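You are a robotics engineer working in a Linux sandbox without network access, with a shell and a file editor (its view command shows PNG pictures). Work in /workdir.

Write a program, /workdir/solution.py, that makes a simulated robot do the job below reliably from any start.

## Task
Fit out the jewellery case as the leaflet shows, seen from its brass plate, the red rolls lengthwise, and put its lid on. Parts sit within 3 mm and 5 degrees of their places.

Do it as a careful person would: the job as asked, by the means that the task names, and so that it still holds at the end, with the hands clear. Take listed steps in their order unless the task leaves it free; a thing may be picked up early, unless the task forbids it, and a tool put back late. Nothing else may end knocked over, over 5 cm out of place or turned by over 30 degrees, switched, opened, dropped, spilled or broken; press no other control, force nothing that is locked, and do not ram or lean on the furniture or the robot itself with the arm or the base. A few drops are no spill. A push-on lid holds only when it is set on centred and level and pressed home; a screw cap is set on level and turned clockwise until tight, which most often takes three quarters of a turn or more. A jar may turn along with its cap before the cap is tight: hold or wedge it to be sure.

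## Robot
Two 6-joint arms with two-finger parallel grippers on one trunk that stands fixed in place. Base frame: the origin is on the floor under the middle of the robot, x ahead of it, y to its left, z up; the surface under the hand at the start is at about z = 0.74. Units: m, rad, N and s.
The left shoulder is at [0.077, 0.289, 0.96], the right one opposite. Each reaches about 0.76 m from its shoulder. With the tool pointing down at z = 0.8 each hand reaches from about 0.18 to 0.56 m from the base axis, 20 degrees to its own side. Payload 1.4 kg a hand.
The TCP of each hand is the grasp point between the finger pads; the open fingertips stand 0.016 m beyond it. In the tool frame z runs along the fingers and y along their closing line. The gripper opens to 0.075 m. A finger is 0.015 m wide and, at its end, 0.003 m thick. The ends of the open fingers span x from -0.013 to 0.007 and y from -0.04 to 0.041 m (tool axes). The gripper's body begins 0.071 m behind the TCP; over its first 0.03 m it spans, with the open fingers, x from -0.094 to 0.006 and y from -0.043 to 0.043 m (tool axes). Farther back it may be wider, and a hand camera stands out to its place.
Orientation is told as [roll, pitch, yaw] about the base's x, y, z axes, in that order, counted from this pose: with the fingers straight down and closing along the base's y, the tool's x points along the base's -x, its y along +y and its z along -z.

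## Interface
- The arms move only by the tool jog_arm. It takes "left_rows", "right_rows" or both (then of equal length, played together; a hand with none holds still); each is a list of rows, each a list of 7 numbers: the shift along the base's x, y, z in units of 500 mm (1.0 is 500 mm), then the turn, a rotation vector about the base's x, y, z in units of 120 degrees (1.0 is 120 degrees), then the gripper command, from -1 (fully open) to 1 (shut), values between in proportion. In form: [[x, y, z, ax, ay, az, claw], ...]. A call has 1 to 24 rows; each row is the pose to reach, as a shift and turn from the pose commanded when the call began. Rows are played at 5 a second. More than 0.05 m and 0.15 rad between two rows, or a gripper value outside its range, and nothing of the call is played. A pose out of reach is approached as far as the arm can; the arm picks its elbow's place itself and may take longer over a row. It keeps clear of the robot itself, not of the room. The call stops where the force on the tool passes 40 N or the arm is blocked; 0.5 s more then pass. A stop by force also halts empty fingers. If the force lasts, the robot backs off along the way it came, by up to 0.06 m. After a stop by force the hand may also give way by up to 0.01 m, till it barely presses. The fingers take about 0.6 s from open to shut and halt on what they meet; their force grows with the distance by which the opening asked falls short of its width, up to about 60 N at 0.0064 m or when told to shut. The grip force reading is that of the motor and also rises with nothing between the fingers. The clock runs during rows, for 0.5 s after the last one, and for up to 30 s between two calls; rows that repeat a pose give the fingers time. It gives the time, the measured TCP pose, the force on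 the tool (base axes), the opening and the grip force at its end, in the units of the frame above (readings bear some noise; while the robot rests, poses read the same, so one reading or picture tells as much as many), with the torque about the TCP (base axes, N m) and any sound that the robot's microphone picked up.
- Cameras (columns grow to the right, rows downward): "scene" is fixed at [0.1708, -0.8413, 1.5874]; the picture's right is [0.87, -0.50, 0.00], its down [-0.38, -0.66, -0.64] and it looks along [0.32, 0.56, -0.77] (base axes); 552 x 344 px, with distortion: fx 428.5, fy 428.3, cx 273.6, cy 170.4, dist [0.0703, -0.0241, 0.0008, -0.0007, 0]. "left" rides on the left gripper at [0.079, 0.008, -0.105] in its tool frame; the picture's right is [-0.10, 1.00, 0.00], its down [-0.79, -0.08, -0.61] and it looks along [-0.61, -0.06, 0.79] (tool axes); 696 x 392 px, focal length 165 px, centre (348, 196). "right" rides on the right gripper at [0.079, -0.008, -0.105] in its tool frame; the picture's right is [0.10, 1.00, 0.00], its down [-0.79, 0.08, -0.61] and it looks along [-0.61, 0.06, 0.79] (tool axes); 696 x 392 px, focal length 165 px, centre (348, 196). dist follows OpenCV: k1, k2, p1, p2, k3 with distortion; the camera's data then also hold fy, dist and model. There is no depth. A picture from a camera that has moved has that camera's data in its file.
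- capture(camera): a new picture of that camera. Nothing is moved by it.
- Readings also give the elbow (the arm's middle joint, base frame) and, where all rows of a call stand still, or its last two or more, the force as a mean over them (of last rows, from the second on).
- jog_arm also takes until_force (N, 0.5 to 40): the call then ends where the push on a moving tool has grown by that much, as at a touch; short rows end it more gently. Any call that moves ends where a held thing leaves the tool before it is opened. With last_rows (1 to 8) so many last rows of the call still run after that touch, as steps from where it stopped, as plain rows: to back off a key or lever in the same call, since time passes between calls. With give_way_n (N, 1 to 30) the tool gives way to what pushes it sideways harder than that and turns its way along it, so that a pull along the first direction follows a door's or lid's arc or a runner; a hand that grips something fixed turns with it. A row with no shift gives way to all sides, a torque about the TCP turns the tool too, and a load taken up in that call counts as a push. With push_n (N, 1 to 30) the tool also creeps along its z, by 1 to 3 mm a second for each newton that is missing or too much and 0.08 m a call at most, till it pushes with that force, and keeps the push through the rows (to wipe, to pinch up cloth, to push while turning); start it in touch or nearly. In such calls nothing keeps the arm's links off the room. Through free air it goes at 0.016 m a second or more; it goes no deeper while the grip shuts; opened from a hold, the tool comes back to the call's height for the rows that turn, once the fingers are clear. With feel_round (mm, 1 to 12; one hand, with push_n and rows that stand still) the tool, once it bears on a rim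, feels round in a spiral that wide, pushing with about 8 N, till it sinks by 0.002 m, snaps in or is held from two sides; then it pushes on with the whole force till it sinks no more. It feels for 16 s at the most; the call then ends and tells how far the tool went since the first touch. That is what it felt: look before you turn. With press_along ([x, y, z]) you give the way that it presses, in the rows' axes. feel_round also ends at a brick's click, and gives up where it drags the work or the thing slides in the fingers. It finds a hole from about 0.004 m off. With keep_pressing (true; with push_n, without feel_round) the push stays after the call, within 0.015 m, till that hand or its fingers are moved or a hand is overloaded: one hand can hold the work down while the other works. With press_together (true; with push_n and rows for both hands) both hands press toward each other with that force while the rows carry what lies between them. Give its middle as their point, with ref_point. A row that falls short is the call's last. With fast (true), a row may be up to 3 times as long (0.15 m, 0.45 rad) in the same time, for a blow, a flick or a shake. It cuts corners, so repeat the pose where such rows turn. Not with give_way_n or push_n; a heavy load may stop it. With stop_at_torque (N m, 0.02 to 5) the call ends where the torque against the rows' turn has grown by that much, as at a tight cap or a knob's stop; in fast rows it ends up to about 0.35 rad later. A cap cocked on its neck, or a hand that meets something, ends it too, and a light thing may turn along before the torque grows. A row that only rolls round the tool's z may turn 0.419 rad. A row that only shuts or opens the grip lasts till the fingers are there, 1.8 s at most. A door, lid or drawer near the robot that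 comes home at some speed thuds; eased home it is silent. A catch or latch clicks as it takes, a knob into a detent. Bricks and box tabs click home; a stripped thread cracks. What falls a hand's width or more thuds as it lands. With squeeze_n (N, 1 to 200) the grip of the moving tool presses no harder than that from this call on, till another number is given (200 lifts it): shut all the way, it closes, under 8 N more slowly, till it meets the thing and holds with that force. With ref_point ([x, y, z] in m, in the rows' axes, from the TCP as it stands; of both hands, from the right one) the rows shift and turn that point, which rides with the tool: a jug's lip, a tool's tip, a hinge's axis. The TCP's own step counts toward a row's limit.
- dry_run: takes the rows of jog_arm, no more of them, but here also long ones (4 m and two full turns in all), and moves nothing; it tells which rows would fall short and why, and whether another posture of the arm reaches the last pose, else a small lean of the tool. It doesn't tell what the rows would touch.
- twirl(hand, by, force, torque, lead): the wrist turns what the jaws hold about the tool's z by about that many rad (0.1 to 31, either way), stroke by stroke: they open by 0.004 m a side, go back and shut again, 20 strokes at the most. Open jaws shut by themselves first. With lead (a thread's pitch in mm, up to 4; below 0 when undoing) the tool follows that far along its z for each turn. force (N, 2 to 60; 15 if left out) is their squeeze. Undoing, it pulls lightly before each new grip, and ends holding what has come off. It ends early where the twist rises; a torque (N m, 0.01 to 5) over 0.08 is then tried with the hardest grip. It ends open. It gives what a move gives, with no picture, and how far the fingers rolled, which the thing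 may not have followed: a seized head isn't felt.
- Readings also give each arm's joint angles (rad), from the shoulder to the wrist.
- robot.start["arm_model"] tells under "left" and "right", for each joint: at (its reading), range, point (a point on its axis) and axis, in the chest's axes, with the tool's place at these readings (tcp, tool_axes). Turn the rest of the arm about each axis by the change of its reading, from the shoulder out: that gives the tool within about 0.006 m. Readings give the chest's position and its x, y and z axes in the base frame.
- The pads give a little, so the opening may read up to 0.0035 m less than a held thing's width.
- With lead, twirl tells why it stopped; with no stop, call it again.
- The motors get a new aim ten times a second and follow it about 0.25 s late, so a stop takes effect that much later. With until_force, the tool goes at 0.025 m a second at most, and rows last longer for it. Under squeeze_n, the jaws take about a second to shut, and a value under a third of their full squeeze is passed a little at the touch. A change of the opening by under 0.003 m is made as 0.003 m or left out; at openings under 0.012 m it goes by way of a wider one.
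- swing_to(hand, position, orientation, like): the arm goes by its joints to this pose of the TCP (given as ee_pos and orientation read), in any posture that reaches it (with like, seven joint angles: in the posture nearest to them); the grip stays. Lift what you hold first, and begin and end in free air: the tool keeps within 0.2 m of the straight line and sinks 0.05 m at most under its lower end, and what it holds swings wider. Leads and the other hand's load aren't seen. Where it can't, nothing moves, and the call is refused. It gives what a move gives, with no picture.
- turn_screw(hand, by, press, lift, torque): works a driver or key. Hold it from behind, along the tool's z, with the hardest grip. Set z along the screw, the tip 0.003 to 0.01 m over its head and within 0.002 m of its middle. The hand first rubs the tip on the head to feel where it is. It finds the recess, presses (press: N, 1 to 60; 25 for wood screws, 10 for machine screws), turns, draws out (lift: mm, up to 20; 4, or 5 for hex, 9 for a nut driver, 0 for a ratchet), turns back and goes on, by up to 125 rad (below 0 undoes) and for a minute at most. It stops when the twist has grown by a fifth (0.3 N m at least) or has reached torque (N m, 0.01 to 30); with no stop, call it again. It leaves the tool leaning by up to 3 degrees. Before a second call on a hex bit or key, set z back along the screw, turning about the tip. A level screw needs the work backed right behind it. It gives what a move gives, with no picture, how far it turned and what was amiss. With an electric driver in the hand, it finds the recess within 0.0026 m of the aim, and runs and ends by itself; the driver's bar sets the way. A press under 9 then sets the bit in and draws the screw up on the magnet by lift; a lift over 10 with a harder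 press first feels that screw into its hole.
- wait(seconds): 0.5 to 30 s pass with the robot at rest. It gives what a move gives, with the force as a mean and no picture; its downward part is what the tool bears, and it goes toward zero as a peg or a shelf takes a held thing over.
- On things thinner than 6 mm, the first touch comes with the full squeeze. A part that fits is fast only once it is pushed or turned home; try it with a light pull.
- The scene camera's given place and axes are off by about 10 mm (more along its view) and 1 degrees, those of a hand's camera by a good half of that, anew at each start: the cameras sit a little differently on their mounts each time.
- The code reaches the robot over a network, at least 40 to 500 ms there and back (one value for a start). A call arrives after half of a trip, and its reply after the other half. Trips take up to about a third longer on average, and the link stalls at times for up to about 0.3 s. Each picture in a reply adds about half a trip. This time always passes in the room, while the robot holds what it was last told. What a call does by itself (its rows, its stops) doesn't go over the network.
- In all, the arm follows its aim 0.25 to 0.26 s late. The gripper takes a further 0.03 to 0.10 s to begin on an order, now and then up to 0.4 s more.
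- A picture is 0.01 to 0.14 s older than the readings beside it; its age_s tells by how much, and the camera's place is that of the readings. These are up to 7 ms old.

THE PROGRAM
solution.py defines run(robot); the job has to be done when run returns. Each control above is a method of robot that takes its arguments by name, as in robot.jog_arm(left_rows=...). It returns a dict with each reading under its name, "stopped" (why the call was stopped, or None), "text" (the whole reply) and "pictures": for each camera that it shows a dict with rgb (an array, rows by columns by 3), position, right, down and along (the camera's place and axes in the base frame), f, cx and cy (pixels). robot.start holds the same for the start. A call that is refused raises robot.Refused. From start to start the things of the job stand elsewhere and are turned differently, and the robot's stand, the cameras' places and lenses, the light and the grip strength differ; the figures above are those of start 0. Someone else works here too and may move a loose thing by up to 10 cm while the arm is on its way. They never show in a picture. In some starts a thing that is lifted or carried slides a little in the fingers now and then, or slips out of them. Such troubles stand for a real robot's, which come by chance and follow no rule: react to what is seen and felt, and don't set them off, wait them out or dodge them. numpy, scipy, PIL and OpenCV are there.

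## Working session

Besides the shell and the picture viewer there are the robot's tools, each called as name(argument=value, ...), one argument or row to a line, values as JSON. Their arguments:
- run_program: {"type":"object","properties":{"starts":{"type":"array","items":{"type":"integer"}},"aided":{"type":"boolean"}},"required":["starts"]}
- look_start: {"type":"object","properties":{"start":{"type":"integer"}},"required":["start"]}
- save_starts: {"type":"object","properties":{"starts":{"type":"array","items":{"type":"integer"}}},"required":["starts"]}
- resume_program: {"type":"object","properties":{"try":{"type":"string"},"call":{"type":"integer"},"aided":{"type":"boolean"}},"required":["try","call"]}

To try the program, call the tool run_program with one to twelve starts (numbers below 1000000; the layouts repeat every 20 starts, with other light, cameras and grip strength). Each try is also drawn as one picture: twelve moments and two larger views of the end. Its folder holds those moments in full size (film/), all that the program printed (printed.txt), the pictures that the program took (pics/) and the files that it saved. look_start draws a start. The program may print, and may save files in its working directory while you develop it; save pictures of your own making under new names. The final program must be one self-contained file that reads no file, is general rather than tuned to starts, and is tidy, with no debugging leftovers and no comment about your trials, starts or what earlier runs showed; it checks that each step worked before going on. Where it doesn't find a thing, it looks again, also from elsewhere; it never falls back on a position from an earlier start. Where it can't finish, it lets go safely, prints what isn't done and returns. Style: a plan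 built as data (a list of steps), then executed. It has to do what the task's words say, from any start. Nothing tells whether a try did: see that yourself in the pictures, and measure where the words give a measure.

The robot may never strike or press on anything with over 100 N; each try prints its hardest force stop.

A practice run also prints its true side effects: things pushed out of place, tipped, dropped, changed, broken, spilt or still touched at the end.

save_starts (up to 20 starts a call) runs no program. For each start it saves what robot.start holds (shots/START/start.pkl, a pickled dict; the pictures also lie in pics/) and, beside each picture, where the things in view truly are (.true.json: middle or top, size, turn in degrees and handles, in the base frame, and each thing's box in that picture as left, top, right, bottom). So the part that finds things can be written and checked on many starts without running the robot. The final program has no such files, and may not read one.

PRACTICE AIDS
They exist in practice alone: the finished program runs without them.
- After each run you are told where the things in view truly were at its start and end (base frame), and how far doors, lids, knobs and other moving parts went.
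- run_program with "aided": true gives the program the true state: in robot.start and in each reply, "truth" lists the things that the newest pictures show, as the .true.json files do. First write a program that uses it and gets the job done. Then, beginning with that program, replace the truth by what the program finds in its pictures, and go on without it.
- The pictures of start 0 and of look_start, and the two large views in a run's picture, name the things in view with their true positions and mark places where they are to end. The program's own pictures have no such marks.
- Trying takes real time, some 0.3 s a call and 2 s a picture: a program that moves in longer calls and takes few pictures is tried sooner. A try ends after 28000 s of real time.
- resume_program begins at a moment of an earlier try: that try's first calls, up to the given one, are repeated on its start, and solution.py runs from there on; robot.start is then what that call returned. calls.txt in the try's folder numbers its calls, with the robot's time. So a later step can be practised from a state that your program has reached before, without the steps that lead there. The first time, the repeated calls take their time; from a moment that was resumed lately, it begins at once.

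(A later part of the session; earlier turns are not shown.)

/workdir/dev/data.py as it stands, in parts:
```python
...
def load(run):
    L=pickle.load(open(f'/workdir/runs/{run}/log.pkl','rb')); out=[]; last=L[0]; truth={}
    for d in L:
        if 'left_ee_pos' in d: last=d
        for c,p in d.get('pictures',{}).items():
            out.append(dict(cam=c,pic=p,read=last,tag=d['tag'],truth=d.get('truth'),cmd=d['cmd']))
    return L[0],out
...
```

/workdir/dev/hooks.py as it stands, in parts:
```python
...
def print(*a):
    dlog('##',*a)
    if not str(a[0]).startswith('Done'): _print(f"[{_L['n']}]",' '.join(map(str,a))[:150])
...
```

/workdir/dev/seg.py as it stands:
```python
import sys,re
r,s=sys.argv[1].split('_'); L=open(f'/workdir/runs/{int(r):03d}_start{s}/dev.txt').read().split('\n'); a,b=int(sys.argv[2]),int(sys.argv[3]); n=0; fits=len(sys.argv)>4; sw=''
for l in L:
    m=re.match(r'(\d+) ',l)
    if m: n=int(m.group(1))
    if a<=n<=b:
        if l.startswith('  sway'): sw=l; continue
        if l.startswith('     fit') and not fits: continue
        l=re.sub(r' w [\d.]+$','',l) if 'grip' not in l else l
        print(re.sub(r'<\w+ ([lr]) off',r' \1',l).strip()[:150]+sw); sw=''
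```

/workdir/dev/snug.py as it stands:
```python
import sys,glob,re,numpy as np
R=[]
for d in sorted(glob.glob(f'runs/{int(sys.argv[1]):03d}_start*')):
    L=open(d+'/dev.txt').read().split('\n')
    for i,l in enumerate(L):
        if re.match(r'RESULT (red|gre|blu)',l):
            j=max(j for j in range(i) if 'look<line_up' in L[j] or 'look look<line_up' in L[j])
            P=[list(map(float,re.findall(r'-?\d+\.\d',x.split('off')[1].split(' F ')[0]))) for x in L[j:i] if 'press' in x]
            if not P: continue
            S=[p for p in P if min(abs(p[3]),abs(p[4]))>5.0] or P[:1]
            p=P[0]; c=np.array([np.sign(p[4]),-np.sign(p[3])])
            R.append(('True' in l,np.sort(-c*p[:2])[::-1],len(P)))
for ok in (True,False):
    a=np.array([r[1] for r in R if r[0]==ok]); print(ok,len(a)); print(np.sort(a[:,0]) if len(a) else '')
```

run_program(
  starts=[40,42,44,45,49,51,55,56,77,78,87,66],
  aided=true,
)

```text
start 40: the program ran to its end; ended at 814 s after 377 calls; force stops 0; side effects: none; picture: runs/022_start40/film.png
truly, at the start (base frame, m): walnut jewellery case middle [0.523, -0.246, 0.755], turned 67.0 degrees; long divider middle [0.543, -0.001, 0.757], turned -75.0 degrees; short divider middle [0.466, -0.022, 0.757], turned -75.0 degrees; short divider middle [0.505, -0.012, 0.757], turned -75.0 degrees; red ring pad middle [0.332, 0.049, 0.757], turned 151.0 degrees; red ring pad middle [0.314, -0.506, 0.757], turned -25.0 degrees; green brooch cushion middle [0.431, 0.165, 0.757], turned 15.0 degrees; blue stud pad middle [0.335, -0.262, 0.757], turned -90.0 degrees; blue stud pad middle [0.318, -0.071, 0.757], turned -97.0 degrees; glazed case lid middle [0.59, -0.501, 0.764], turned -92.0 degrees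; divider rack middle [0.505, -0.012, 0.746], turned -75.0 degrees
truly, at the end (base frame, m): walnut jewellery case middle [0.523, -0.246, 0.755], turned 67.0 degrees; long divider middle [0.522, -0.246, 0.759], turned -113.0 degrees; short divider middle [0.511, -0.273, 0.759], turned 157.0 degrees; short divider middle [0.534, -0.219, 0.759], turned 157.0 degrees; red ring pad middle [0.519, -0.181, 0.764], turned -113.0 degrees; red ring pad middle [0.473, -0.288, 0.764], turned 67.0 degrees; green brooch cushion middle [0.496, -0.235, 0.764], turned -23.0 degrees; blue stud pad middle [0.527, -0.311, 0.764], turned -113.0 degrees; blue stud pad middle [0.573, -0.205, 0.764], turned -113.0 degrees; glazed case lid middle [0.523, -0.247, 0.787], turned -113.0 degrees
truly, parts that move: pink postal box right side turns from 90 (shut) to 0 (open) degrees: 0 at the start, 0 to 0 on the way, 0 at the end; pink postal box right back ear turns from 90 (shut) to 0 (open) degrees: 0 at the start, 0 to 0 on the way, 0 at the end; pink postal box right front ear turns from 90 (shut) to 0 (open) degrees: -0 at the start, -0 to -0 on the way, -0 at the end; pink postal box inner wall turns from 90 (shut) to 0 (open) degrees: 0 at the start, 0 to 0 on the way, 0 at the end; pink postal box front wall turns from 90 (shut) to 0 (open) degrees: -0 at the start, -0 to -0 on the way, -0 at the end
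[75] Not yet home: the long divider is 15 mm off its seat
[109] Not yet home: the short divider is 17 mm off its seat
[291] Trying again: the right arm's move ended early: stopped in row 5 (right hand): the held thing left the tool; the commanded pose is now the measured on

start 42: the program ran to its end; ended at 963 s after 450 calls; force stops 0; side effects: none; picture: runs/022_start42/film.png
truly, at the start (base frame, m): walnut jewellery case middle [0.527, -0.156, 0.755], turned 84.0 degrees; long divider middle [0.558, 0.059, 0.757], turned -89.0 degrees; short divider middle [0.478, 0.058, 0.757], turned -89.0 degrees; short divider middle [0.518, 0.058, 0.757], turned -89.0 degrees; red ring pad middle [0.639, 0.178, 0.757], turned -148.0 degrees; red ring pad middle [0.298, -0.124, 0.757], turned -146.0 degrees; green brooch cushion middle [0.386, 0.052, 0.757], turned -121.0 degrees; blue stud pad middle [0.354, -0.301, 0.757], turned 127.0 degrees; blue stud pad middle [0.472, 0.233, 0.757], turned 127.0 degrees; glazed case lid middle [0.583, -0.509, 0.764], turned 107.0 degrees; divider rack middle [0.518, 0.058, 0.746], turned -89.0 degrees; leaflet middle [0.734, -0.099, 0.873], turned -86.0 degrees
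truly, at the end (base frame, m): walnut jewellery case middle [0.528, -0.159, 0.755], turned 84.0 degrees; long divider middle [0.527, -0.159, 0.759], turned -96.0 degrees; short divider middle [0.524, -0.188, 0.759], turned 174.0 degrees; short divider middle [0.531, -0.13, 0.759], turned 174.0 degrees; red ring pad middle [0.505, -0.098, 0.764], turned -96.0 degrees; red ring pad middle [0.492, -0.214, 0.764], turned 84.0 degrees; green brooch cushion middle [0.499, -0.155, 0.764], turned 174.0 degrees; blue stud pad middle [0.551, -0.22, 0.764], turned 84.0 degrees; blue stud pad middle [0.564, -0.104, 0.764], turned 84.0 degrees; glazed case lid middle [0.528, -0.16, 0.787], turned 84.0 degrees; green reel middle [0.37, 0.7, 0.75], turned -80.0 degrees; yellow carton middle [0.48, 0.68, 0.751], turned -95.0 degrees; pink postal box right front ear middle [0.303, 0.832, 0.741], turned to -0.0 degrees (shut 90.0, open 0.0); pink postal box right side middle [0.393, 0.832, 0.741], turned to 0.0 degrees (shut 90.0, open 0.0); pink postal box right back ear middle [0.481, 0.832, 0.741], turned to 0.0 degrees (shut 90.0, open 0.0)
truly, parts that move: pink postal box right front ear turns from 90 (shut) to 0 (open) degrees: -0 at the start, -0 to -0 on the way, -0 at the end; pink postal box right side turns from 90 (shut) to 0 (open) degrees: 0 at the start, 0 to 0 on the way, 0 at the end; pink postal box right back ear turns from 90 (shut) to 0 (open) degrees: 0 at the start, 0 to 0 on the way, 0 at the end
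[82] Not yet home: the long divider is 31 mm off its seat
[93] Not yet home: the long divider is 22 mm off its seat
[104] Not yet home: the long divider is 16 mm off its seat
[115] Not yet home: the long divider is 17 mm off its seat
[156] Not yet home: the long divider is 16 mm off its seat
[194] Not yet home: the short divider is 17 mm off its seat

start 44: the program ran to its end; ended at 775 s after 318 calls; force stops 0; side effects: none; picture: runs/022_start44/film.png
truly, at the start (base frame, m): walnut jewellery case middle [0.467, -0.193, 0.755], turned 29.0 degrees; long divider middle [0.618, 0.103, 0.757], turned -105.0 degrees; short divider middle [0.541, 0.125, 0.757], turned -105.0 degrees; short divider middle [0.579, 0.114, 0.757], turned -105.0 degrees; red ring pad middle [0.297, -0.074, 0.757], turned 172.0 degrees; red ring pad middle [0.264, -0.362, 0.757], turned 131.0 degrees; green brooch cushion middle [0.286, 0.07, 0.757], turned -43.0 degrees; blue stud pad middle [0.289, -0.162, 0.757], turned 144.0 degrees; blue stud pad middle [0.315, 0.21, 0.757], turned -94.0 degrees; glazed case lid middle [0.469, -0.472, 0.764], turned 50.0 degrees; divider rack middle [0.579, 0.114, 0.746], turned -105.0 degrees; leaflet middle [0.73, -0.225, 0.873], turned -88.0 degrees
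truly, at the end (base frame, m): walnut jewellery case middle [0.468, -0.196, 0.755], turned 29.0 degrees; long divider middle [0.468, -0.195, 0.759], turned -151.0 degrees; short divider middle [0.442, -0.209, 0.759], turned 119.0 degrees; short divider middle [0.494, -0.181, 0.759], turned -61.0 degrees; red ring pad middle [0.506, -0.141, 0.764], turned -151.0 degrees; red ring pad middle [0.402, -0.198, 0.764], turned -151.0 degrees; green brooch cushion middle [0.454, -0.17, 0.764], turned -61.0 degrees; blue stud pad middle [0.43, -0.249, 0.764], turned 29.0 degrees; blue stud pad middle [0.534, -0.192, 0.764], turned 119.0 degrees; glazed case lid middle [0.468, -0.196, 0.787], turned 29.0 degrees; green reel middle [0.32, 0.7, 0.75], turned -80.0 degrees; yellow carton middle [0.43, 0.68, 0.751], turned -95.0 degrees; pink postal box right side middle [0.343, 0.832, 0.741], turned to 0.0 degrees (shut 90.0, open 0.0); pink postal box right back ear middle [0.431, 0.832, 0.741], turned to 0.0 degrees (shut 90.0, open 0.0)
truly, parts that move: pink postal box right front ear turns from 90 (shut) to 0 (open) degrees: -0 at the start, -0 to -0 on the way, -0 at the end; pink postal box right side turns from 90 (shut) to 0 (open) degrees: 0 at the start, 0 to 0 on the way, 0 at the end; pink postal box right back ear turns from 90 (shut) to 0 (open) degrees: 0 at the start, 0 to 0 on the way, 0 at the end
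[110] Trying again: the fingers shut to 17 mm on the short divider

start 45: the program ran to its end; ended at 622 s after 292 calls; force stops 0; side effects: none; picture: runs/022_start45/film.png
truly, at the start (base frame, m): walnut jewellery case middle [0.445, -0.123, 0.755], turned -1.0 degrees; long divider middle [0.527, 0.148, 0.757], turned -90.0 degrees; short divider middle [0.447, 0.148, 0.757], turned -90.0 degrees; short divider middle [0.487, 0.148, 0.757], turned -90.0 degrees; red ring pad middle [0.265, -0.021, 0.757], turned -156.0 degrees; red ring pad middle [0.261, -0.195, 0.757], turned -153.0 degrees; green brooch cushion middle [0.328, 0.216, 0.757], turned 178.0 degrees; blue stud pad middle [0.304, -0.312, 0.757], turned -124.0 degrees; blue stud pad middle [0.358, 0.076, 0.757], turned 6.0 degrees; glazed case lid middle [0.567, -0.36, 0.764], turned 107.0 degrees; divider rack middle [0.487, 0.148, 0.746], turned -90.0 degrees; leaflet middle [0.717, 0.03, 0.873], turned -95.0 degrees
truly, at the end (base frame, m): walnut jewellery case middle [0.448, -0.12, 0.755], turned -1.0 degrees; long divider middle [0.448, -0.119, 0.759], turned -1.0 degrees; short divider middle [0.418, -0.118, 0.759], turned -91.0 degrees; short divider middle [0.477, -0.119, 0.759], turned -91.0 degrees; red ring pad middle [0.507, -0.091, 0.764], turned 179.0 degrees; red ring pad middle [0.389, -0.088, 0.764], turned 179.0 degrees; green brooch cushion middle [0.449, -0.089, 0.764], turned 179.0 degrees; blue stud pad middle [0.388, -0.148, 0.764], turned -91.0 degrees; blue stud pad middle [0.505, -0.15, 0.764], turned -2.0 degrees; glazed case lid middle [0.448, -0.118, 0.787], turned 179.0 degrees; green reel middle [0.32, 0.8, 0.75], turned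 -80.0 degrees; yellow carton middle [0.43, 0.78, 0.751], turned -95.0 degrees
[54] Not yet home: the long divider is 17 mm off its seat

start 49: the program ran to its end; ended at 926 s after 406 calls; force stops 0; side effects: none; picture: runs/022_start49/film.png
truly, at the start (base frame, m): walnut jewellery case middle [0.444, -0.157, 0.755], turned -87.0 degrees; long divider middle [0.501, 0.201, 0.757], turned -85.0 degrees; short divider middle [0.421, 0.194, 0.757], turned -85.0 degrees; short divider middle [0.461, 0.197, 0.757], turned -85.0 degrees; red ring pad middle [0.348, 0.06, 0.757], turned 134.0 degrees; red ring pad middle [0.303, -0.161, 0.757], turned -13.0 degrees; green brooch cushion middle [0.435, 0.001, 0.757], turned -95.0 degrees; blue stud pad middle [0.293, -0.283, 0.757], turned -90.0 degrees; blue stud pad middle [0.343, -0.368, 0.757], turned -115.0 degrees; glazed case lid middle [0.492, -0.382, 0.764], turned -95.0 degrees; divider rack middle [0.461, 0.197, 0.746], turned -85.0 degrees; green reel middle [0.32, 0.75, 0.75], turned -80.0 degrees; yellow carton middle [0.43, 0.73, 0.751], turned -95.0 degrees; leaflet middle [0.689, -0.188, 0.873], turned -88.0 degrees
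truly, at the end (base frame, m): walnut jewellery case middle [0.445, -0.157, 0.755], turned -86.0 degrees; long divider middle [0.445, -0.157, 0.759], turned -86.0 degrees; short divider middle [0.443, -0.128, 0.759], turned 4.0 degrees; short divider middle [0.447, -0.186, 0.759], turned -176.0 degrees; red ring pad middle [0.478, -0.213, 0.764], turned 94.0 degrees; red ring pad middle [0.471, -0.098, 0.764], turned 94.0 degrees; green brooch cushion middle [0.475, -0.155, 0.764], turned -86.0 degrees; blue stud pad middle [0.412, -0.101, 0.764], turned -176.0 degrees; blue stud pad middle [0.42, -0.219, 0.764], turned -86.0 degrees; glazed case lid middle [0.446, -0.158, 0.787], turned -86.0 degrees; green reel middle [0.32, 0.75, 0.75], turned -80.0 degrees; yellow carton middle [0.43, 0.73, 0.751], turned -95.0 degrees; pink postal box right side middle [0.343, 0.882, 0.741], turned to 0.0 degrees (shut 90.0, open 0.0)
truly, parts that move: pink postal box right front ear turns from 90 (shut) to 0 (open) degrees: -0 at the start, -0 to -0 on the way, -0 at the end; pink postal box right side turns from 90 (shut) to 0 (open) degrees: 0 at the start, 0 to 0 on the way, 0 at the end
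[58] Not yet home: the long divider is 24 mm off its seat
[69] Not yet home: the long divider is 17 mm off its seat
[80] Not yet home: the long divider is 17 mm off its seat
[91] Not yet home: the long divider is 19 mm off its seat
[134] Not yet home: the long divider is 27 mm off its seat
[172] Not yet home: the short divider is 17 mm off its seat
[225] Not yet home: the short divider is 17 mm off its seat

start 51: the program ran to its end; ended at 659 s after 296 calls; force stops 0; side effects: none; picture: runs/022_start51/film.png
truly, at the start (base frame, m): walnut jewellery case middle [0.484, -0.24, 0.755], turned 10.0 degrees; long divider middle [0.604, 0.03, 0.757], turned -97.0 degrees; short divider middle [0.524, 0.04, 0.757], turned -97.0 degrees; short divider middle [0.564, 0.035, 0.757], turned -97.0 degrees; red ring pad middle [0.426, 0.013, 0.757], turned -166.0 degrees; red ring pad middle [0.392, -0.491, 0.757], turned 18.0 degrees; green brooch cushion middle [0.361, 0.128, 0.757], turned 45.0 degrees; blue stud pad middle [0.327, -0.076, 0.757], turned -170.0 degrees; blue stud pad middle [0.293, 0.028, 0.757], turned 124.0 degrees; glazed case lid middle [0.572, -0.503, 0.764], turned -109.0 degrees; divider rack middle [0.564, 0.035, 0.746], turned -97.0 degrees; leaflet middle [0.766, -0.161, 0.873], turned -91.0 degrees
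truly, at the end (base frame, m): walnut jewellery case middle [0.489, -0.24, 0.755], turned 10.0 degrees; long divider middle [0.489, -0.239, 0.759], turned -170.0 degrees; short divider middle [0.46, -0.245, 0.759], turned -80.0 degrees; short divider middle [0.517, -0.234, 0.759], turned 100.0 degrees; red ring pad middle [0.542, -0.201, 0.764], turned -170.0 degrees; red ring pad middle [0.425, -0.221, 0.764], turned 10.0 degrees; green brooch cushion middle [0.484, -0.211, 0.764], turned 10.0 degrees; blue stud pad middle [0.437, -0.278, 0.764], turned -170.0 degrees; blue stud pad middle [0.553, -0.259, 0.764], turned 100.0 degrees; glazed case lid middle [0.49, -0.24, 0.787], turned -170.0 degrees; green reel middle [0.37, 0.7, 0.75], turned -80.0 degrees; yellow carton middle [0.48, 0.68, 0.751], turned -95.0 degrees; pink postal box right front ear middle [0.303, 0.832, 0.741], turned to -0.0 degrees (shut 90.0, open 0.0); pink postal box right side middle [0.393, 0.832, 0.741], turned to 0.0 degrees (shut 90.0, open 0.0)
truly, parts that move: pink postal box right front ear turns from 90 (shut) to 0 (open) degrees: -0 at the start, -0 to -0 on the way, -0 at the end; pink postal box right side turns from 90 (shut) to 0 (open) degrees: 0 at the start, 0 to 0 on the way, 0 at the end; pink postal box right back ear turns from 90 (shut) to 0 (open) degrees: 0 at the start, 0 to 0 on the way, 0 at the end

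start 55: the program ran to its end; ended at 756 s after 312 calls; force stops 0; side effects: none; picture: runs/022_start55/film.png
truly, at the start (base frame, m): walnut jewellery case middle [0.526, -0.191, 0.755], turned 2.0 degrees; long divider middle [0.616, 0.076, 0.757], turned -112.0 degrees; short divider middle [0.542, 0.106, 0.757], turned -112.0 degrees; short divider middle [0.579, 0.091, 0.757], turned -112.0 degrees; red ring pad middle [0.435, 0.003, 0.757], turned 35.0 degrees; red ring pad middle [0.342, -0.206, 0.757], turned 100.0 degrees; green brooch cushion middle [0.348, 0.218, 0.757], turned -74.0 degrees; blue stud pad middle [0.382, -0.433, 0.757], turned -178.0 degrees; blue stud pad middle [0.338, -0.073, 0.757], turned 12.0 degrees; glazed case lid middle [0.516, -0.411, 0.764], turned -91.0 degrees; green reel middle [0.37, 0.75, 0.75], turned -80.0 degrees; yellow carton middle [0.48, 0.73, 0.751], turned -95.0 degrees
truly, at the end (base frame, m): walnut jewellery case middle [0.531, -0.188, 0.755], turned 2.0 degrees; long divider middle [0.531, -0.187, 0.759], turned -178.0 degrees; short divider middle [0.502, -0.189, 0.759], turned -88.0 degrees; short divider middle [0.56, -0.186, 0.759], turned -88.0 degrees; red ring pad middle [0.588, -0.155, 0.764], turned 2.0 degrees; red ring pad middle [0.471, -0.161, 0.764], turned 3.0 degrees; green brooch cushion middle [0.53, -0.158, 0.764], turned -178.0 degrees; blue stud pad middle [0.473, -0.22, 0.764], turned -88.0 degrees; blue stud pad middle [0.591, -0.215, 0.764], turned 2.0 degrees; glazed case lid middle [0.531, -0.186, 0.787], turned 2.0 degrees; green reel middle [0.37, 0.75, 0.75], turned -80.0 degrees; yellow carton middle [0.48, 0.73, 0.751], turned -95.0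 degrees; pink postal box right side middle [0.393, 0.882, 0.741], turned to 0.0 degrees (shut 90.0, open 0.0)
truly, parts that move: pink postal box right side turns from 90 (shut) to 0 (open) degrees: 0 at the start, 0 to 0 on the way, 0 at the end; pink postal box right front ear turns from 90 (shut) to 0 (open) degrees: -0 at the start, -0 to -0 on the way, -0 at the end
[78] Not yet home: the long divider is 17 mm off its seat
[134] Not yet home: the short divider is 17 mm off its seat

start 56: the program ran to its end; ended at 833 s after 330 calls; force stops 0; side effects: none; picture: runs/022_start56/film.png
truly, at the start (base frame, m): walnut jewellery case middle [0.454, -0.2, 0.755], turned 172.0 degrees; long divider middle [0.593, 0.139, 0.757], turned -72.0 degrees; short divider middle [0.516, 0.115, 0.757], turned -72.0 degrees; short divider middle [0.554, 0.127, 0.757], turned -72.0 degrees; red ring pad middle [0.327, -0.009, 0.757], turned 65.0 degrees; red ring pad middle [0.307, -0.347, 0.757], turned 80.0 degrees; green brooch cushion middle [0.365, 0.165, 0.757], turned 153.0 degrees; blue stud pad middle [0.433, -0.362, 0.757], turned 28.0 degrees; blue stud pad middle [0.621, -0.127, 0.757], turned 61.0 degrees; glazed case lid middle [0.408, -0.509, 0.764], turned 6.0 degrees; green reel middle [0.37, 0.7, 0.75], turned -80.0 degrees; yellow carton middle [0.48, 0.68, 0.751], turned -95.0 degrees; pink postal box right front ear middle [0.303, 0.832, 0.741], turned to -0.0 degrees (shut 90.0, open 0.0)
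truly, at the end (base frame, m): walnut jewellery case middle [0.458, -0.199, 0.755], turned 171.0 degrees; long divider middle [0.458, -0.2, 0.759], turned -9.0 degrees; short divider middle [0.429, -0.195, 0.759], turned -99.0 degrees; red ring pad middle [0.396, -0.219, 0.764], turned -9.0 degrees; red ring pad middle [0.512, -0.238, 0.764], turned 171.0 degrees; green brooch cushion middle [0.453, -0.229, 0.764], turned 171.0 degrees; blue stud pad middle [0.521, -0.181, 0.764], turned 81.0 degrees; blue stud pad middle [0.405, -0.162, 0.764], turned 81.0 degrees; glazed case lid middle [0.459, -0.199, 0.787], turned 171.0 degrees; green reel middle [0.37, 0.7, 0.75], turned -80.0 degrees; yellow carton middle [0.48, 0.68, 0.751], turned -95.0 degrees; pink postal box right front ear middle [0.303, 0.832, 0.741], turned to -0.0 degrees (shut 90.0, open 0.0); pink postal box right side middle [0.393, 0.832, 0.741], turned to 0.0 degrees (shut 90.0, open 0.0)
truly, parts that move: pink postal box right front ear turns from 90 (shut) to 0 (open) degrees: -0 at the start, -0 to -0 on the way, -0 at the end; pink postal box right side turns from 90 (shut) to 0 (open) degrees: 0 at the start, 0 to 0 on the way, 0 at the end; pink postal box right back ear turns from 90 (shut) to 0 (open) degrees: 0 at the start, 0 to 0 on the way, 0 at the end

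start 77: the program ran to its end; ended at 722 s after 324 calls; force stops 0; side effects: none; picture: runs/022_start77/film.png
truly, at the start (base frame, m): walnut jewellery case middle [0.522, -0.141, 0.755], turned -36.0 degrees; long divider middle [0.54, 0.124, 0.757], turned -72.0 degrees; short divider middle [0.464, 0.1, 0.757], turned -72.0 degrees; short divider middle [0.502, 0.112, 0.757], turned -72.0 degrees; red ring pad middle [0.325, 0.088, 0.757], turned -14.0 degrees; red ring pad middle [0.481, -0.374, 0.757], turned 114.0 degrees; green brooch cushion middle [0.674, 0.171, 0.757], turned 148.0 degrees; blue stud pad middle [0.345, -0.371, 0.757], turned -72.0 degrees; blue stud pad middle [0.317, -0.086, 0.757], turned -153.0 degrees; glazed case lid middle [0.679, -0.467, 0.764], turned -6.0 degrees; divider rack middle [0.502, 0.112, 0.746], turned -72.0 degrees
truly, at the end (base frame, m): walnut jewellery case middle [0.522, -0.141, 0.755], turned -37.0 degrees; long divider middle [0.523, -0.14, 0.759], turned -37.0 degrees; short divider middle [0.499, -0.123, 0.759], turned -127.0 degrees; short divider middle [0.546, -0.158, 0.759], turned -127.0 degrees; red ring pad middle [0.588, -0.153, 0.764], turned -37.0 degrees; red ring pad middle [0.494, -0.082, 0.764], turned 143.0 degrees; green brooch cushion middle [0.54, -0.117, 0.764], turned 52.0 degrees; blue stud pad middle [0.459, -0.128, 0.764], turned -37.0 degrees; blue stud pad middle [0.55, -0.2, 0.764], turned 143.0 degrees; glazed case lid middle [0.523, -0.141, 0.787], turned -37.0 degrees; green reel middle [0.37, 0.7, 0.75], turned -80.0 degrees; yellow carton middle [0.48, 0.68, 0.751], turned -95.0 degrees; pink postal box right front ear middle [0.303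, 0.832, 0.741], turned to -0.0 degrees (shut 90.0, open 0.0); pink postal box right side middle [0.393, 0.832, 0.741], turned to 0.0 degrees (shut 90.0, open 0.0); pink postal box right back ear middle [0.481, 0.832, 0.741], turned to 0.0 degrees (shut 90.0, open 0.0)
truly, parts that move: pink postal box right front ear turns from 90 (shut) to 0 (open) degrees: -0 at the start, -0 to -0 on the way, -0 at the end; pink postal box right side turns from 90 (shut) to 0 (open) degrees: 0 at the start, 0 to 0 on the way, 0 at the end; pink postal box right back ear turns from 90 (shut) to 0 (open) degrees: 0 at the start, 0 to 0 on the way, 0 at the end

start 78: the program ran to its end; ended at 690 s after 287 calls; force stops 0; side effects: none; picture: runs/022_start78/film.png
truly, at the start (base frame, m): walnut jewellery case middle [0.546, -0.268, 0.755], turned 173.0 degrees; long divider middle [0.603, 0.035, 0.757], turned -101.0 degrees; short divider middle [0.524, 0.051, 0.757], turned -101.0 degrees; short divider middle [0.563, 0.043, 0.757], turned -101.0 degrees; red ring pad middle [0.404, 0.056, 0.757], turned -95.0 degrees; red ring pad middle [0.387, -0.359, 0.757], turned -66.0 degrees; green brooch cushion middle [0.498, -0.127, 0.757], turned 106.0 degrees; blue stud pad middle [0.468, -0.421, 0.757], turned 97.0 degrees; blue stud pad middle [0.637, -0.129, 0.757], turned -42.0 degrees; glazed case lid middle [0.608, -0.639, 0.764], turned 128.0 degrees; green reel middle [0.47, 0.6, 0.75], turned -80.0 degrees; yellow carton middle [0.58, 0.58, 0.751], turned -95.0 degrees; pink postal box right front ear middle [0.403, 0.732, 0.741], turned to -0.0 degrees (shut 90.0, open 0.0); pink postal box right side middle [0.493, 0.732, 0.741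], turned to 0.0 degrees (shut 90.0, open 0.0); divider rack middle [0.563, 0.043, 0.746], turned -101.0 degrees
truly, at the end (base frame, m): walnut jewellery case middle [0.551, -0.268, 0.755], turned 172.0 degrees; long divider middle [0.551, -0.269, 0.759], turned 172.0 degrees; short divider middle [0.58, -0.273, 0.759], turned -98.0 degrees; short divider middle [0.522, -0.265, 0.759], turned -98.0 degrees; red ring pad middle [0.489, -0.29, 0.764], turned 172.0 degrees; red ring pad middle [0.606, -0.307, 0.764], turned -8.0 degrees; green brooch cushion middle [0.547, -0.298, 0.764], turned 82.0 degrees; blue stud pad middle [0.613, -0.247, 0.764], turned 82.0 degrees; blue stud pad middle [0.496, -0.232, 0.764], turned -7.0 degrees; glazed case lid middle [0.551, -0.268, 0.787], turned 172.0 degrees; green reel middle [0.47, 0.6, 0.75], turned -80.0 degrees; pink postal box right front ear middle [0.403, 0.732, 0.741], turned to -0.0 degrees (shut 90.0, open 0.0); pink postal box right side middle [0.493, 0.732, 0.741], turned to 0.0 degrees (shut 90.0, open 0.0); yellow carton middle [0.58, 0.58, 0.751], turned -95.0 degrees; pink postal box front wall middle [0.405, 0.85, 0.741], turned to -0.0 degrees (shut 90.0, open 0.0)
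truly, parts that move: pink postal box right front ear turns from 90 (shut) to 0 (open) degrees: -0 at the start, -0 to -0 on the way, -0 at the end; pink postal box right side turns from 90 (shut) to 0 (open) degrees: 0 at the start, 0 to 0 on the way, 0 at the end; pink postal box front wall turns from 90 (shut) to 0 (open) degrees: -0 at the start, -0 to -0 on the way, -0 at the end; pink postal box inner wall turns from 90 (shut) to 0 (open) degrees: 0 at the start, 0 to 0 on the way, 0 at the end

start 87: the program ran to its end; ended at 992 s after 381 calls; force stops 0; side effects: none; picture: runs/022_start87/film.png
truly, at the start (base frame, m): walnut jewellery case middle [0.515, -0.164, 0.755], turned -14.0 degrees; long divider middle [0.564, 0.104, 0.757], turned -72.0 degrees; short divider middle [0.488, 0.079, 0.757], turned -72.0 degrees; short divider middle [0.526, 0.092, 0.757], turned -72.0 degrees; red ring pad middle [0.68, 0.111, 0.757], turned 113.0 degrees; red ring pad middle [0.395, -0.431, 0.757], turned 63.0 degrees; green brooch cushion middle [0.397, 0.047, 0.757], turned 122.0 degrees; blue stud pad middle [0.342, -0.225, 0.757], turned 141.0 degrees; blue stud pad middle [0.315, 0.133, 0.757], turned 159.0 degrees; glazed case lid middle [0.632, -0.572, 0.764], turned 74.0 degrees; green reel middle [0.37, 0.65, 0.75], turned -80.0 degrees; yellow carton middle [0.48, 0.63, 0.751], turned -95.0 degrees; pink postal box right front ear middle [0.303, 0.782, 0.741], turned to -0.0 degrees (shut 90.0, open 0.0); pink postal box right side middle [0.393, 0.782, 0.741], turned to 0.0 degrees (shut 90.0, open 0.0); pink postal box right back ear middle [0.481, 0.782, 0.741], turned to 0.0 degrees (shut 90.0, open 0.0);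 divider rack middle [0.526, 0.092, 0.746], turned -72.0 degrees
truly, at the end (base frame, m): walnut jewellery case middle [0.515, -0.164, 0.755], turned -15.0 degrees; long divider middle [0.515, -0.163, 0.759], turned -15.0 degrees; short divider middle [0.487, -0.156, 0.759], turned -105.0 degrees; short divider middle [0.543, -0.171, 0.759], turned -105.0 degrees; red ring pad middle [0.579, -0.151, 0.764], turned -16.0 degrees; red ring pad middle [0.466, -0.12, 0.764], turned -15.0 degrees; green brooch cushion middle [0.522, -0.135, 0.764], turned 75.0 degrees; blue stud pad middle [0.451, -0.176, 0.764], turned 165.0 degrees; blue stud pad middle [0.564, -0.207, 0.764], turned 165.0 degrees; glazed case lid middle [0.516, -0.163, 0.787], turned 165.0 degrees; green reel middle [0.37, 0.65, 0.75], turned -80.0 degrees; pink postal box right front ear middle [0.303, 0.782, 0.741], turned to -0.0 degrees (shut 90.0, open 0.0); pink postal box right side middle [0.393, 0.782, 0.741], turned to 0.0 degrees (shut 90.0, open 0.0); pink postal box inner wall middle [0.256, 0.9, 0.741], turned to 0.0 degrees (shut 90.0, open 0.0); pink postal box wall top middle [0.28, 0.9, 0.741], turned to -0.0 degrees (shut 90.0, open 0.0); pink postal box front wall middle [0.305, 0.9, 0.741], turned to -0.0 degrees (shut 90.0, open 0.0)
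truly, parts that move: pink postal box right front ear turns from 90 (shut) to 0 (open) degrees: -0 at the start, -0 to -0 on the way, -0 at the end; pink postal box right side turns from 90 (shut) to 0 (open) degrees: 0 at the start, 0 to 0 on the way, 0 at the end; pink postal box right back ear turns from 90 (shut) to 0 (open) degrees: 0 at the start, 0 to 0 on the way, 0 at the end; pink postal box right lid wing turns from 90 (shut) to 0 (open) degrees: 0 at the start, 0 to 0 on the way, 0 at the end; pink postal box inner wall turns from 90 (shut) to 0 (open) degrees: 0 at the start, 0 to 0 on the way, 0 at the end; pink postal box wall top turns from 90 (shut) to 0 (open) degrees: -0 at the start, -0 to -0 on the way, -0 at the end; pink postal box front wall turns from 90 (shut) to 0 (open) degrees: -0 at the start, -0 to -0 on the way, -0 at the end
[76] Not yet home: the long divider is 15 mm off its seat
[132] Not yet home: the short divider is 16 mm off its seat

start 66: the program ran to its end; ended at 753 s after 328 calls; force stops 0; side effects: none; picture: runs/022_start66/film.png
truly, at the start (base frame, m): walnut jewellery case middle [0.523, -0.14, 0.755], turned 151.0 degrees; long divider middle [0.553, 0.134, 0.757], turned -84.0 degrees; short divider middle [0.474, 0.126, 0.757], turned -84.0 degrees; short divider middle [0.514, 0.13, 0.757], turned -84.0 degrees; red ring pad middle [0.346, 0.136, 0.757], turned -154.0 degrees; red ring pad middle [0.384, -0.305, 0.757], turned 60.0 degrees; green brooch cushion middle [0.389, 0.023, 0.757], turned -92.0 degrees; blue stud pad middle [0.339, -0.194, 0.757], turned -16.0 degrees; blue stud pad middle [0.347, -0.073, 0.757], turned 44.0 degrees; glazed case lid middle [0.498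, -0.492, 0.764], turned 165.0 degrees; green reel middle [0.37, 0.7, 0.75], turned -80.0 degrees; yellow carton middle [0.48, 0.68, 0.751], turned -95.0 degrees; divider rack middle [0.514, 0.13, 0.746], turned -84.0 degrees
truly, at the end (base frame, m): walnut jewellery case middle [0.519, -0.141, 0.755], turned 151.0 degrees; long divider middle [0.519, -0.142, 0.759], turned -29.0 degrees; short divider middle [0.545, -0.155, 0.759], turned -119.0 degrees; short divider middle [0.493, -0.128, 0.759], turned 61.0 degrees; red ring pad middle [0.453, -0.14, 0.764], turned 152.0 degrees; red ring pad middle [0.556, -0.195, 0.764], turned -29.0 degrees; green brooch cushion middle [0.505, -0.167, 0.764], turned -119.0 degrees; blue stud pad middle [0.585, -0.143, 0.764], turned -29.0 degrees; blue stud pad middle [0.482, -0.088, 0.764], turned 62.0 degrees; glazed case lid middle [0.52, -0.141, 0.787], turned 151.0 degrees
truly, parts that move: pink postal box right side turns from 90 (shut) to 0 (open) degrees: 0 at the start, 0 to 0 on the way, 0 at the end; pink postal box right front ear turns from 90 (shut) to 0 (open) degrees: -0 at the start, -0 to -0 on the way, -0 at the end; pink postal box right back ear turns from 90 (shut) to 0 (open) degrees: 0 at the start, 0 to 0 on the way, 0 at the end
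[32] Trying again: the fingers shut to 17 mm on the long divider
[61] Not yet home: the long divider is 17 mm off its seat
[148] Not yet home: the short divider is 18 mm off its seat
```

```bash
cd /workdir; grep -E 'look is_home|=====' runs/022_start56/dev.txt | head -8; python - <<'E'
import pickle
D=pickle.load(open('runs/022_start56/dev.pkl','rb'))['views']
for n in sorted(D)[-3:]: print(n,[t['centre'] for t in D[n]['truth'] if t['name']=='short divider'])
E
python dev/seg.py 22_40 286 306 | grep -v 'fit' | cut -c1-150; echo; python dev/seg.py 22_44 103 110 | grep -v fit| cut -c1-120; python dev/seg.py 22_66 25 32 | grep -v fit| cut -c1-120; python dev/snug.py 22 | grep -E 'True|False'; grep -c 'RESULT lid False' runs/022*/dev.txt | tr '\n' ' '
```

```text
===== long divider cpu 29
73 look is_home<comes_home TRUE centre [ 0.1 -1.   0.7] yaw 0 tilt 0
===== short divider cpu 31
117 look is_home<comes_home TRUE centre [ 0.9 -0.2  0.7] yaw 0 tilt 0
===== short divider cpu 33
163 look is_home<comes_home TRUE centre [0.1 0.4 0.7] yaw 0 tilt 0
===== green cushion cpu 35
187 look is_home<comes_home TRUE centre [-0.8  0.8  0.7] yaw -1 tilt 0
312 [[0.486, -0.205, 0.759], [0.429, -0.196, 0.759]]
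316 [[0.486, -0.205, 0.759], [0.429, -0.196, 0.759]]
329 [[0.487, -0.205, 0.759], [0.429, -0.195, 0.759]]
286 shake_to<take r tip [ 2.7 -1.7 43.2] F [0 0 0]
287 take<attempt r tip [ 2.1 -0.2 19.1] F [ 0 -1 -1]
288 grip<take r tip [ 2.1 -0.7 19.4] F [ 0 -1  1] w 52.0
289 take r [24.4 290.0 50.8 | -0.3 -1.1 16.6] h 51.1 50.5 F [-1 -1  0]
290 look check_hold<take TRUE centre [ 23.5 287.5  50.7] yaw 16 tilt 1
learnt r [-0.5 -3.6 -4.8  1.7  1.1 -1. ] [ 6.9 16.7 15. ]
STOP stopped in row 5 (right hand): the held thing left the tool; the commanded pose is now the measured one
## Trying again: the right arm's move ended early: stopped in row 5 (right hand): the held thing left the tool; the commanded pose is now the measured
292 relax r [-251.4 6.5 60.7 | 1.7 -0.6 82.8] h 59.7 61.7 F [ 0  0 -1]
293 grip r [-251.3 6.5 60.7 | 1.7 -0.6 82.8] h 59.7 61.7 F [0 0 0] w 75.0
294 rise<let_go r tip [  3.5  -1.7 148.9] F [1 1 0]
295 look_from<find_again r tip [ 11.8  -6.7 131.7] F [-2 -1  0]
296 look look_from<find_again TRUE centre [-273.9   19.6   -6.3] yaw 9 tilt 0
297 look_from<find_again r tip [ 10.2   4.2 132.3] F [0 0 0]
298 look look_from<find_again TRUE centre [-273.9   19.6   -6.3] yaw 9 tilt 0
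299 look_from<find_again r tip [  3.3   9.9 128.3] F [ 1  2 -1]
300 look look_from<find_again TRUE centre [-273.9   19.6   -6.3] yaw 9 tilt 0
settle blue pad [347.6 -65.3 733.5 | -16.1 -3.3 76.0] None
plan right cost 0.9 lean [-0. 10.] head 270 part [347.6 -65.3 733.5 | -16.1 -3.3 76.0] spot [372.7 -483.1 740.0 | 0.0 0.0 0.0]
301 approach<attempt r tip [ -9.  -10.   71.4] F [-1 -1 -1]
302 look approach<attempt TRUE centre [-273.9   19.6   -6.3] yaw 9 tilt 0
settle blue pad [339.2 -61.9 738.3 | -0.4 0.6 78.3] None
303 take<attempt r tip [-0.2 -1.  45.6] F [-1  0  0]
304 shake_to<take r tip [-0.2 -1.8 45.4] F [ 0 -1  0]
305 take<attempt r tip [-0.6  0.5 20.3] F [-1  0  1]
306 grip<take r tip [-0.8  0.5 20.4] F [-2 -1  1] w 52.1

103 shake_to<take r tip [43.1 -2.9 36.3] F [3 2 0]
104 take<attempt r tip [45.2 -3.3 10.9] F [-2 -1  0]
105 lower<take r tip [44.5 -2.3 14.8] F [ 4  3 -2]
106 relax<lower r tip [46.6 -4.1  9.6] F [4 3 0]
107 take<attempt r tip [40.9  1.3 12.9] F [ 0  0 -2]
108 lower<take r tip [40.6  1.8 14.3] F [-1  1 -2]
109 relax<lower r tip [42.1  0.7 11. ] F [4 3 0]
110 grip<take r tip [41.6  0.3 10.7] F [7 2 1] w 17.2
## Trying again: the fingers shut to 17 mm on the short divider
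25 look approach<attempt TRUE centre [ 106.6 -254.2   -1.3] yaw -55 tilt 0
settle rack [499.0 139.9 741.3 | -0.1 -0.2 -82.7] None
settle long divider [538.9 142.9 745.0 | -0.5 -0.7 -82.7] rack
26 take<attempt l tip [-42.9  -3.7  38.2] F [-1  0  0]
27 shake_to<take l tip [-41.6  -2.   38.4] F [-1  0  0]
28 take<attempt l tip [-43.1  -3.   11.1] F [-3  1  0]
29 lower<take l tip [-41.9  -1.7  13.6] F [ 6  0 -2]
30 relax<lower l tip [-41.9  -2.2  12.4] F [2 0 0]
31 take<attempt l tip [-41.9   0.3  12.2] F [-3  0  0]
32 grip<take l tip [-42.2   0.8  12.5] F [1 0 0] w 17.2
## Trying again: the fingers shut to 17 mm on the long divider
True 60
False 0
runs/022_start40/dev.txt:0 runs/022_start42/dev.txt:0 runs/022_start44/dev.txt:0 runs/022_start45/dev.txt:0 runs/022_start49/dev.txt:0 runs/022_start51/dev.txt:0 runs/022_start55/dev.txt:0 runs/022_start56/dev.txt:0 runs/022_start66/dev.txt:0 runs/022_start77/dev.txt:0 runs/022_start78/dev.txt:0 runs/022_start87/dev.txt:0 
```

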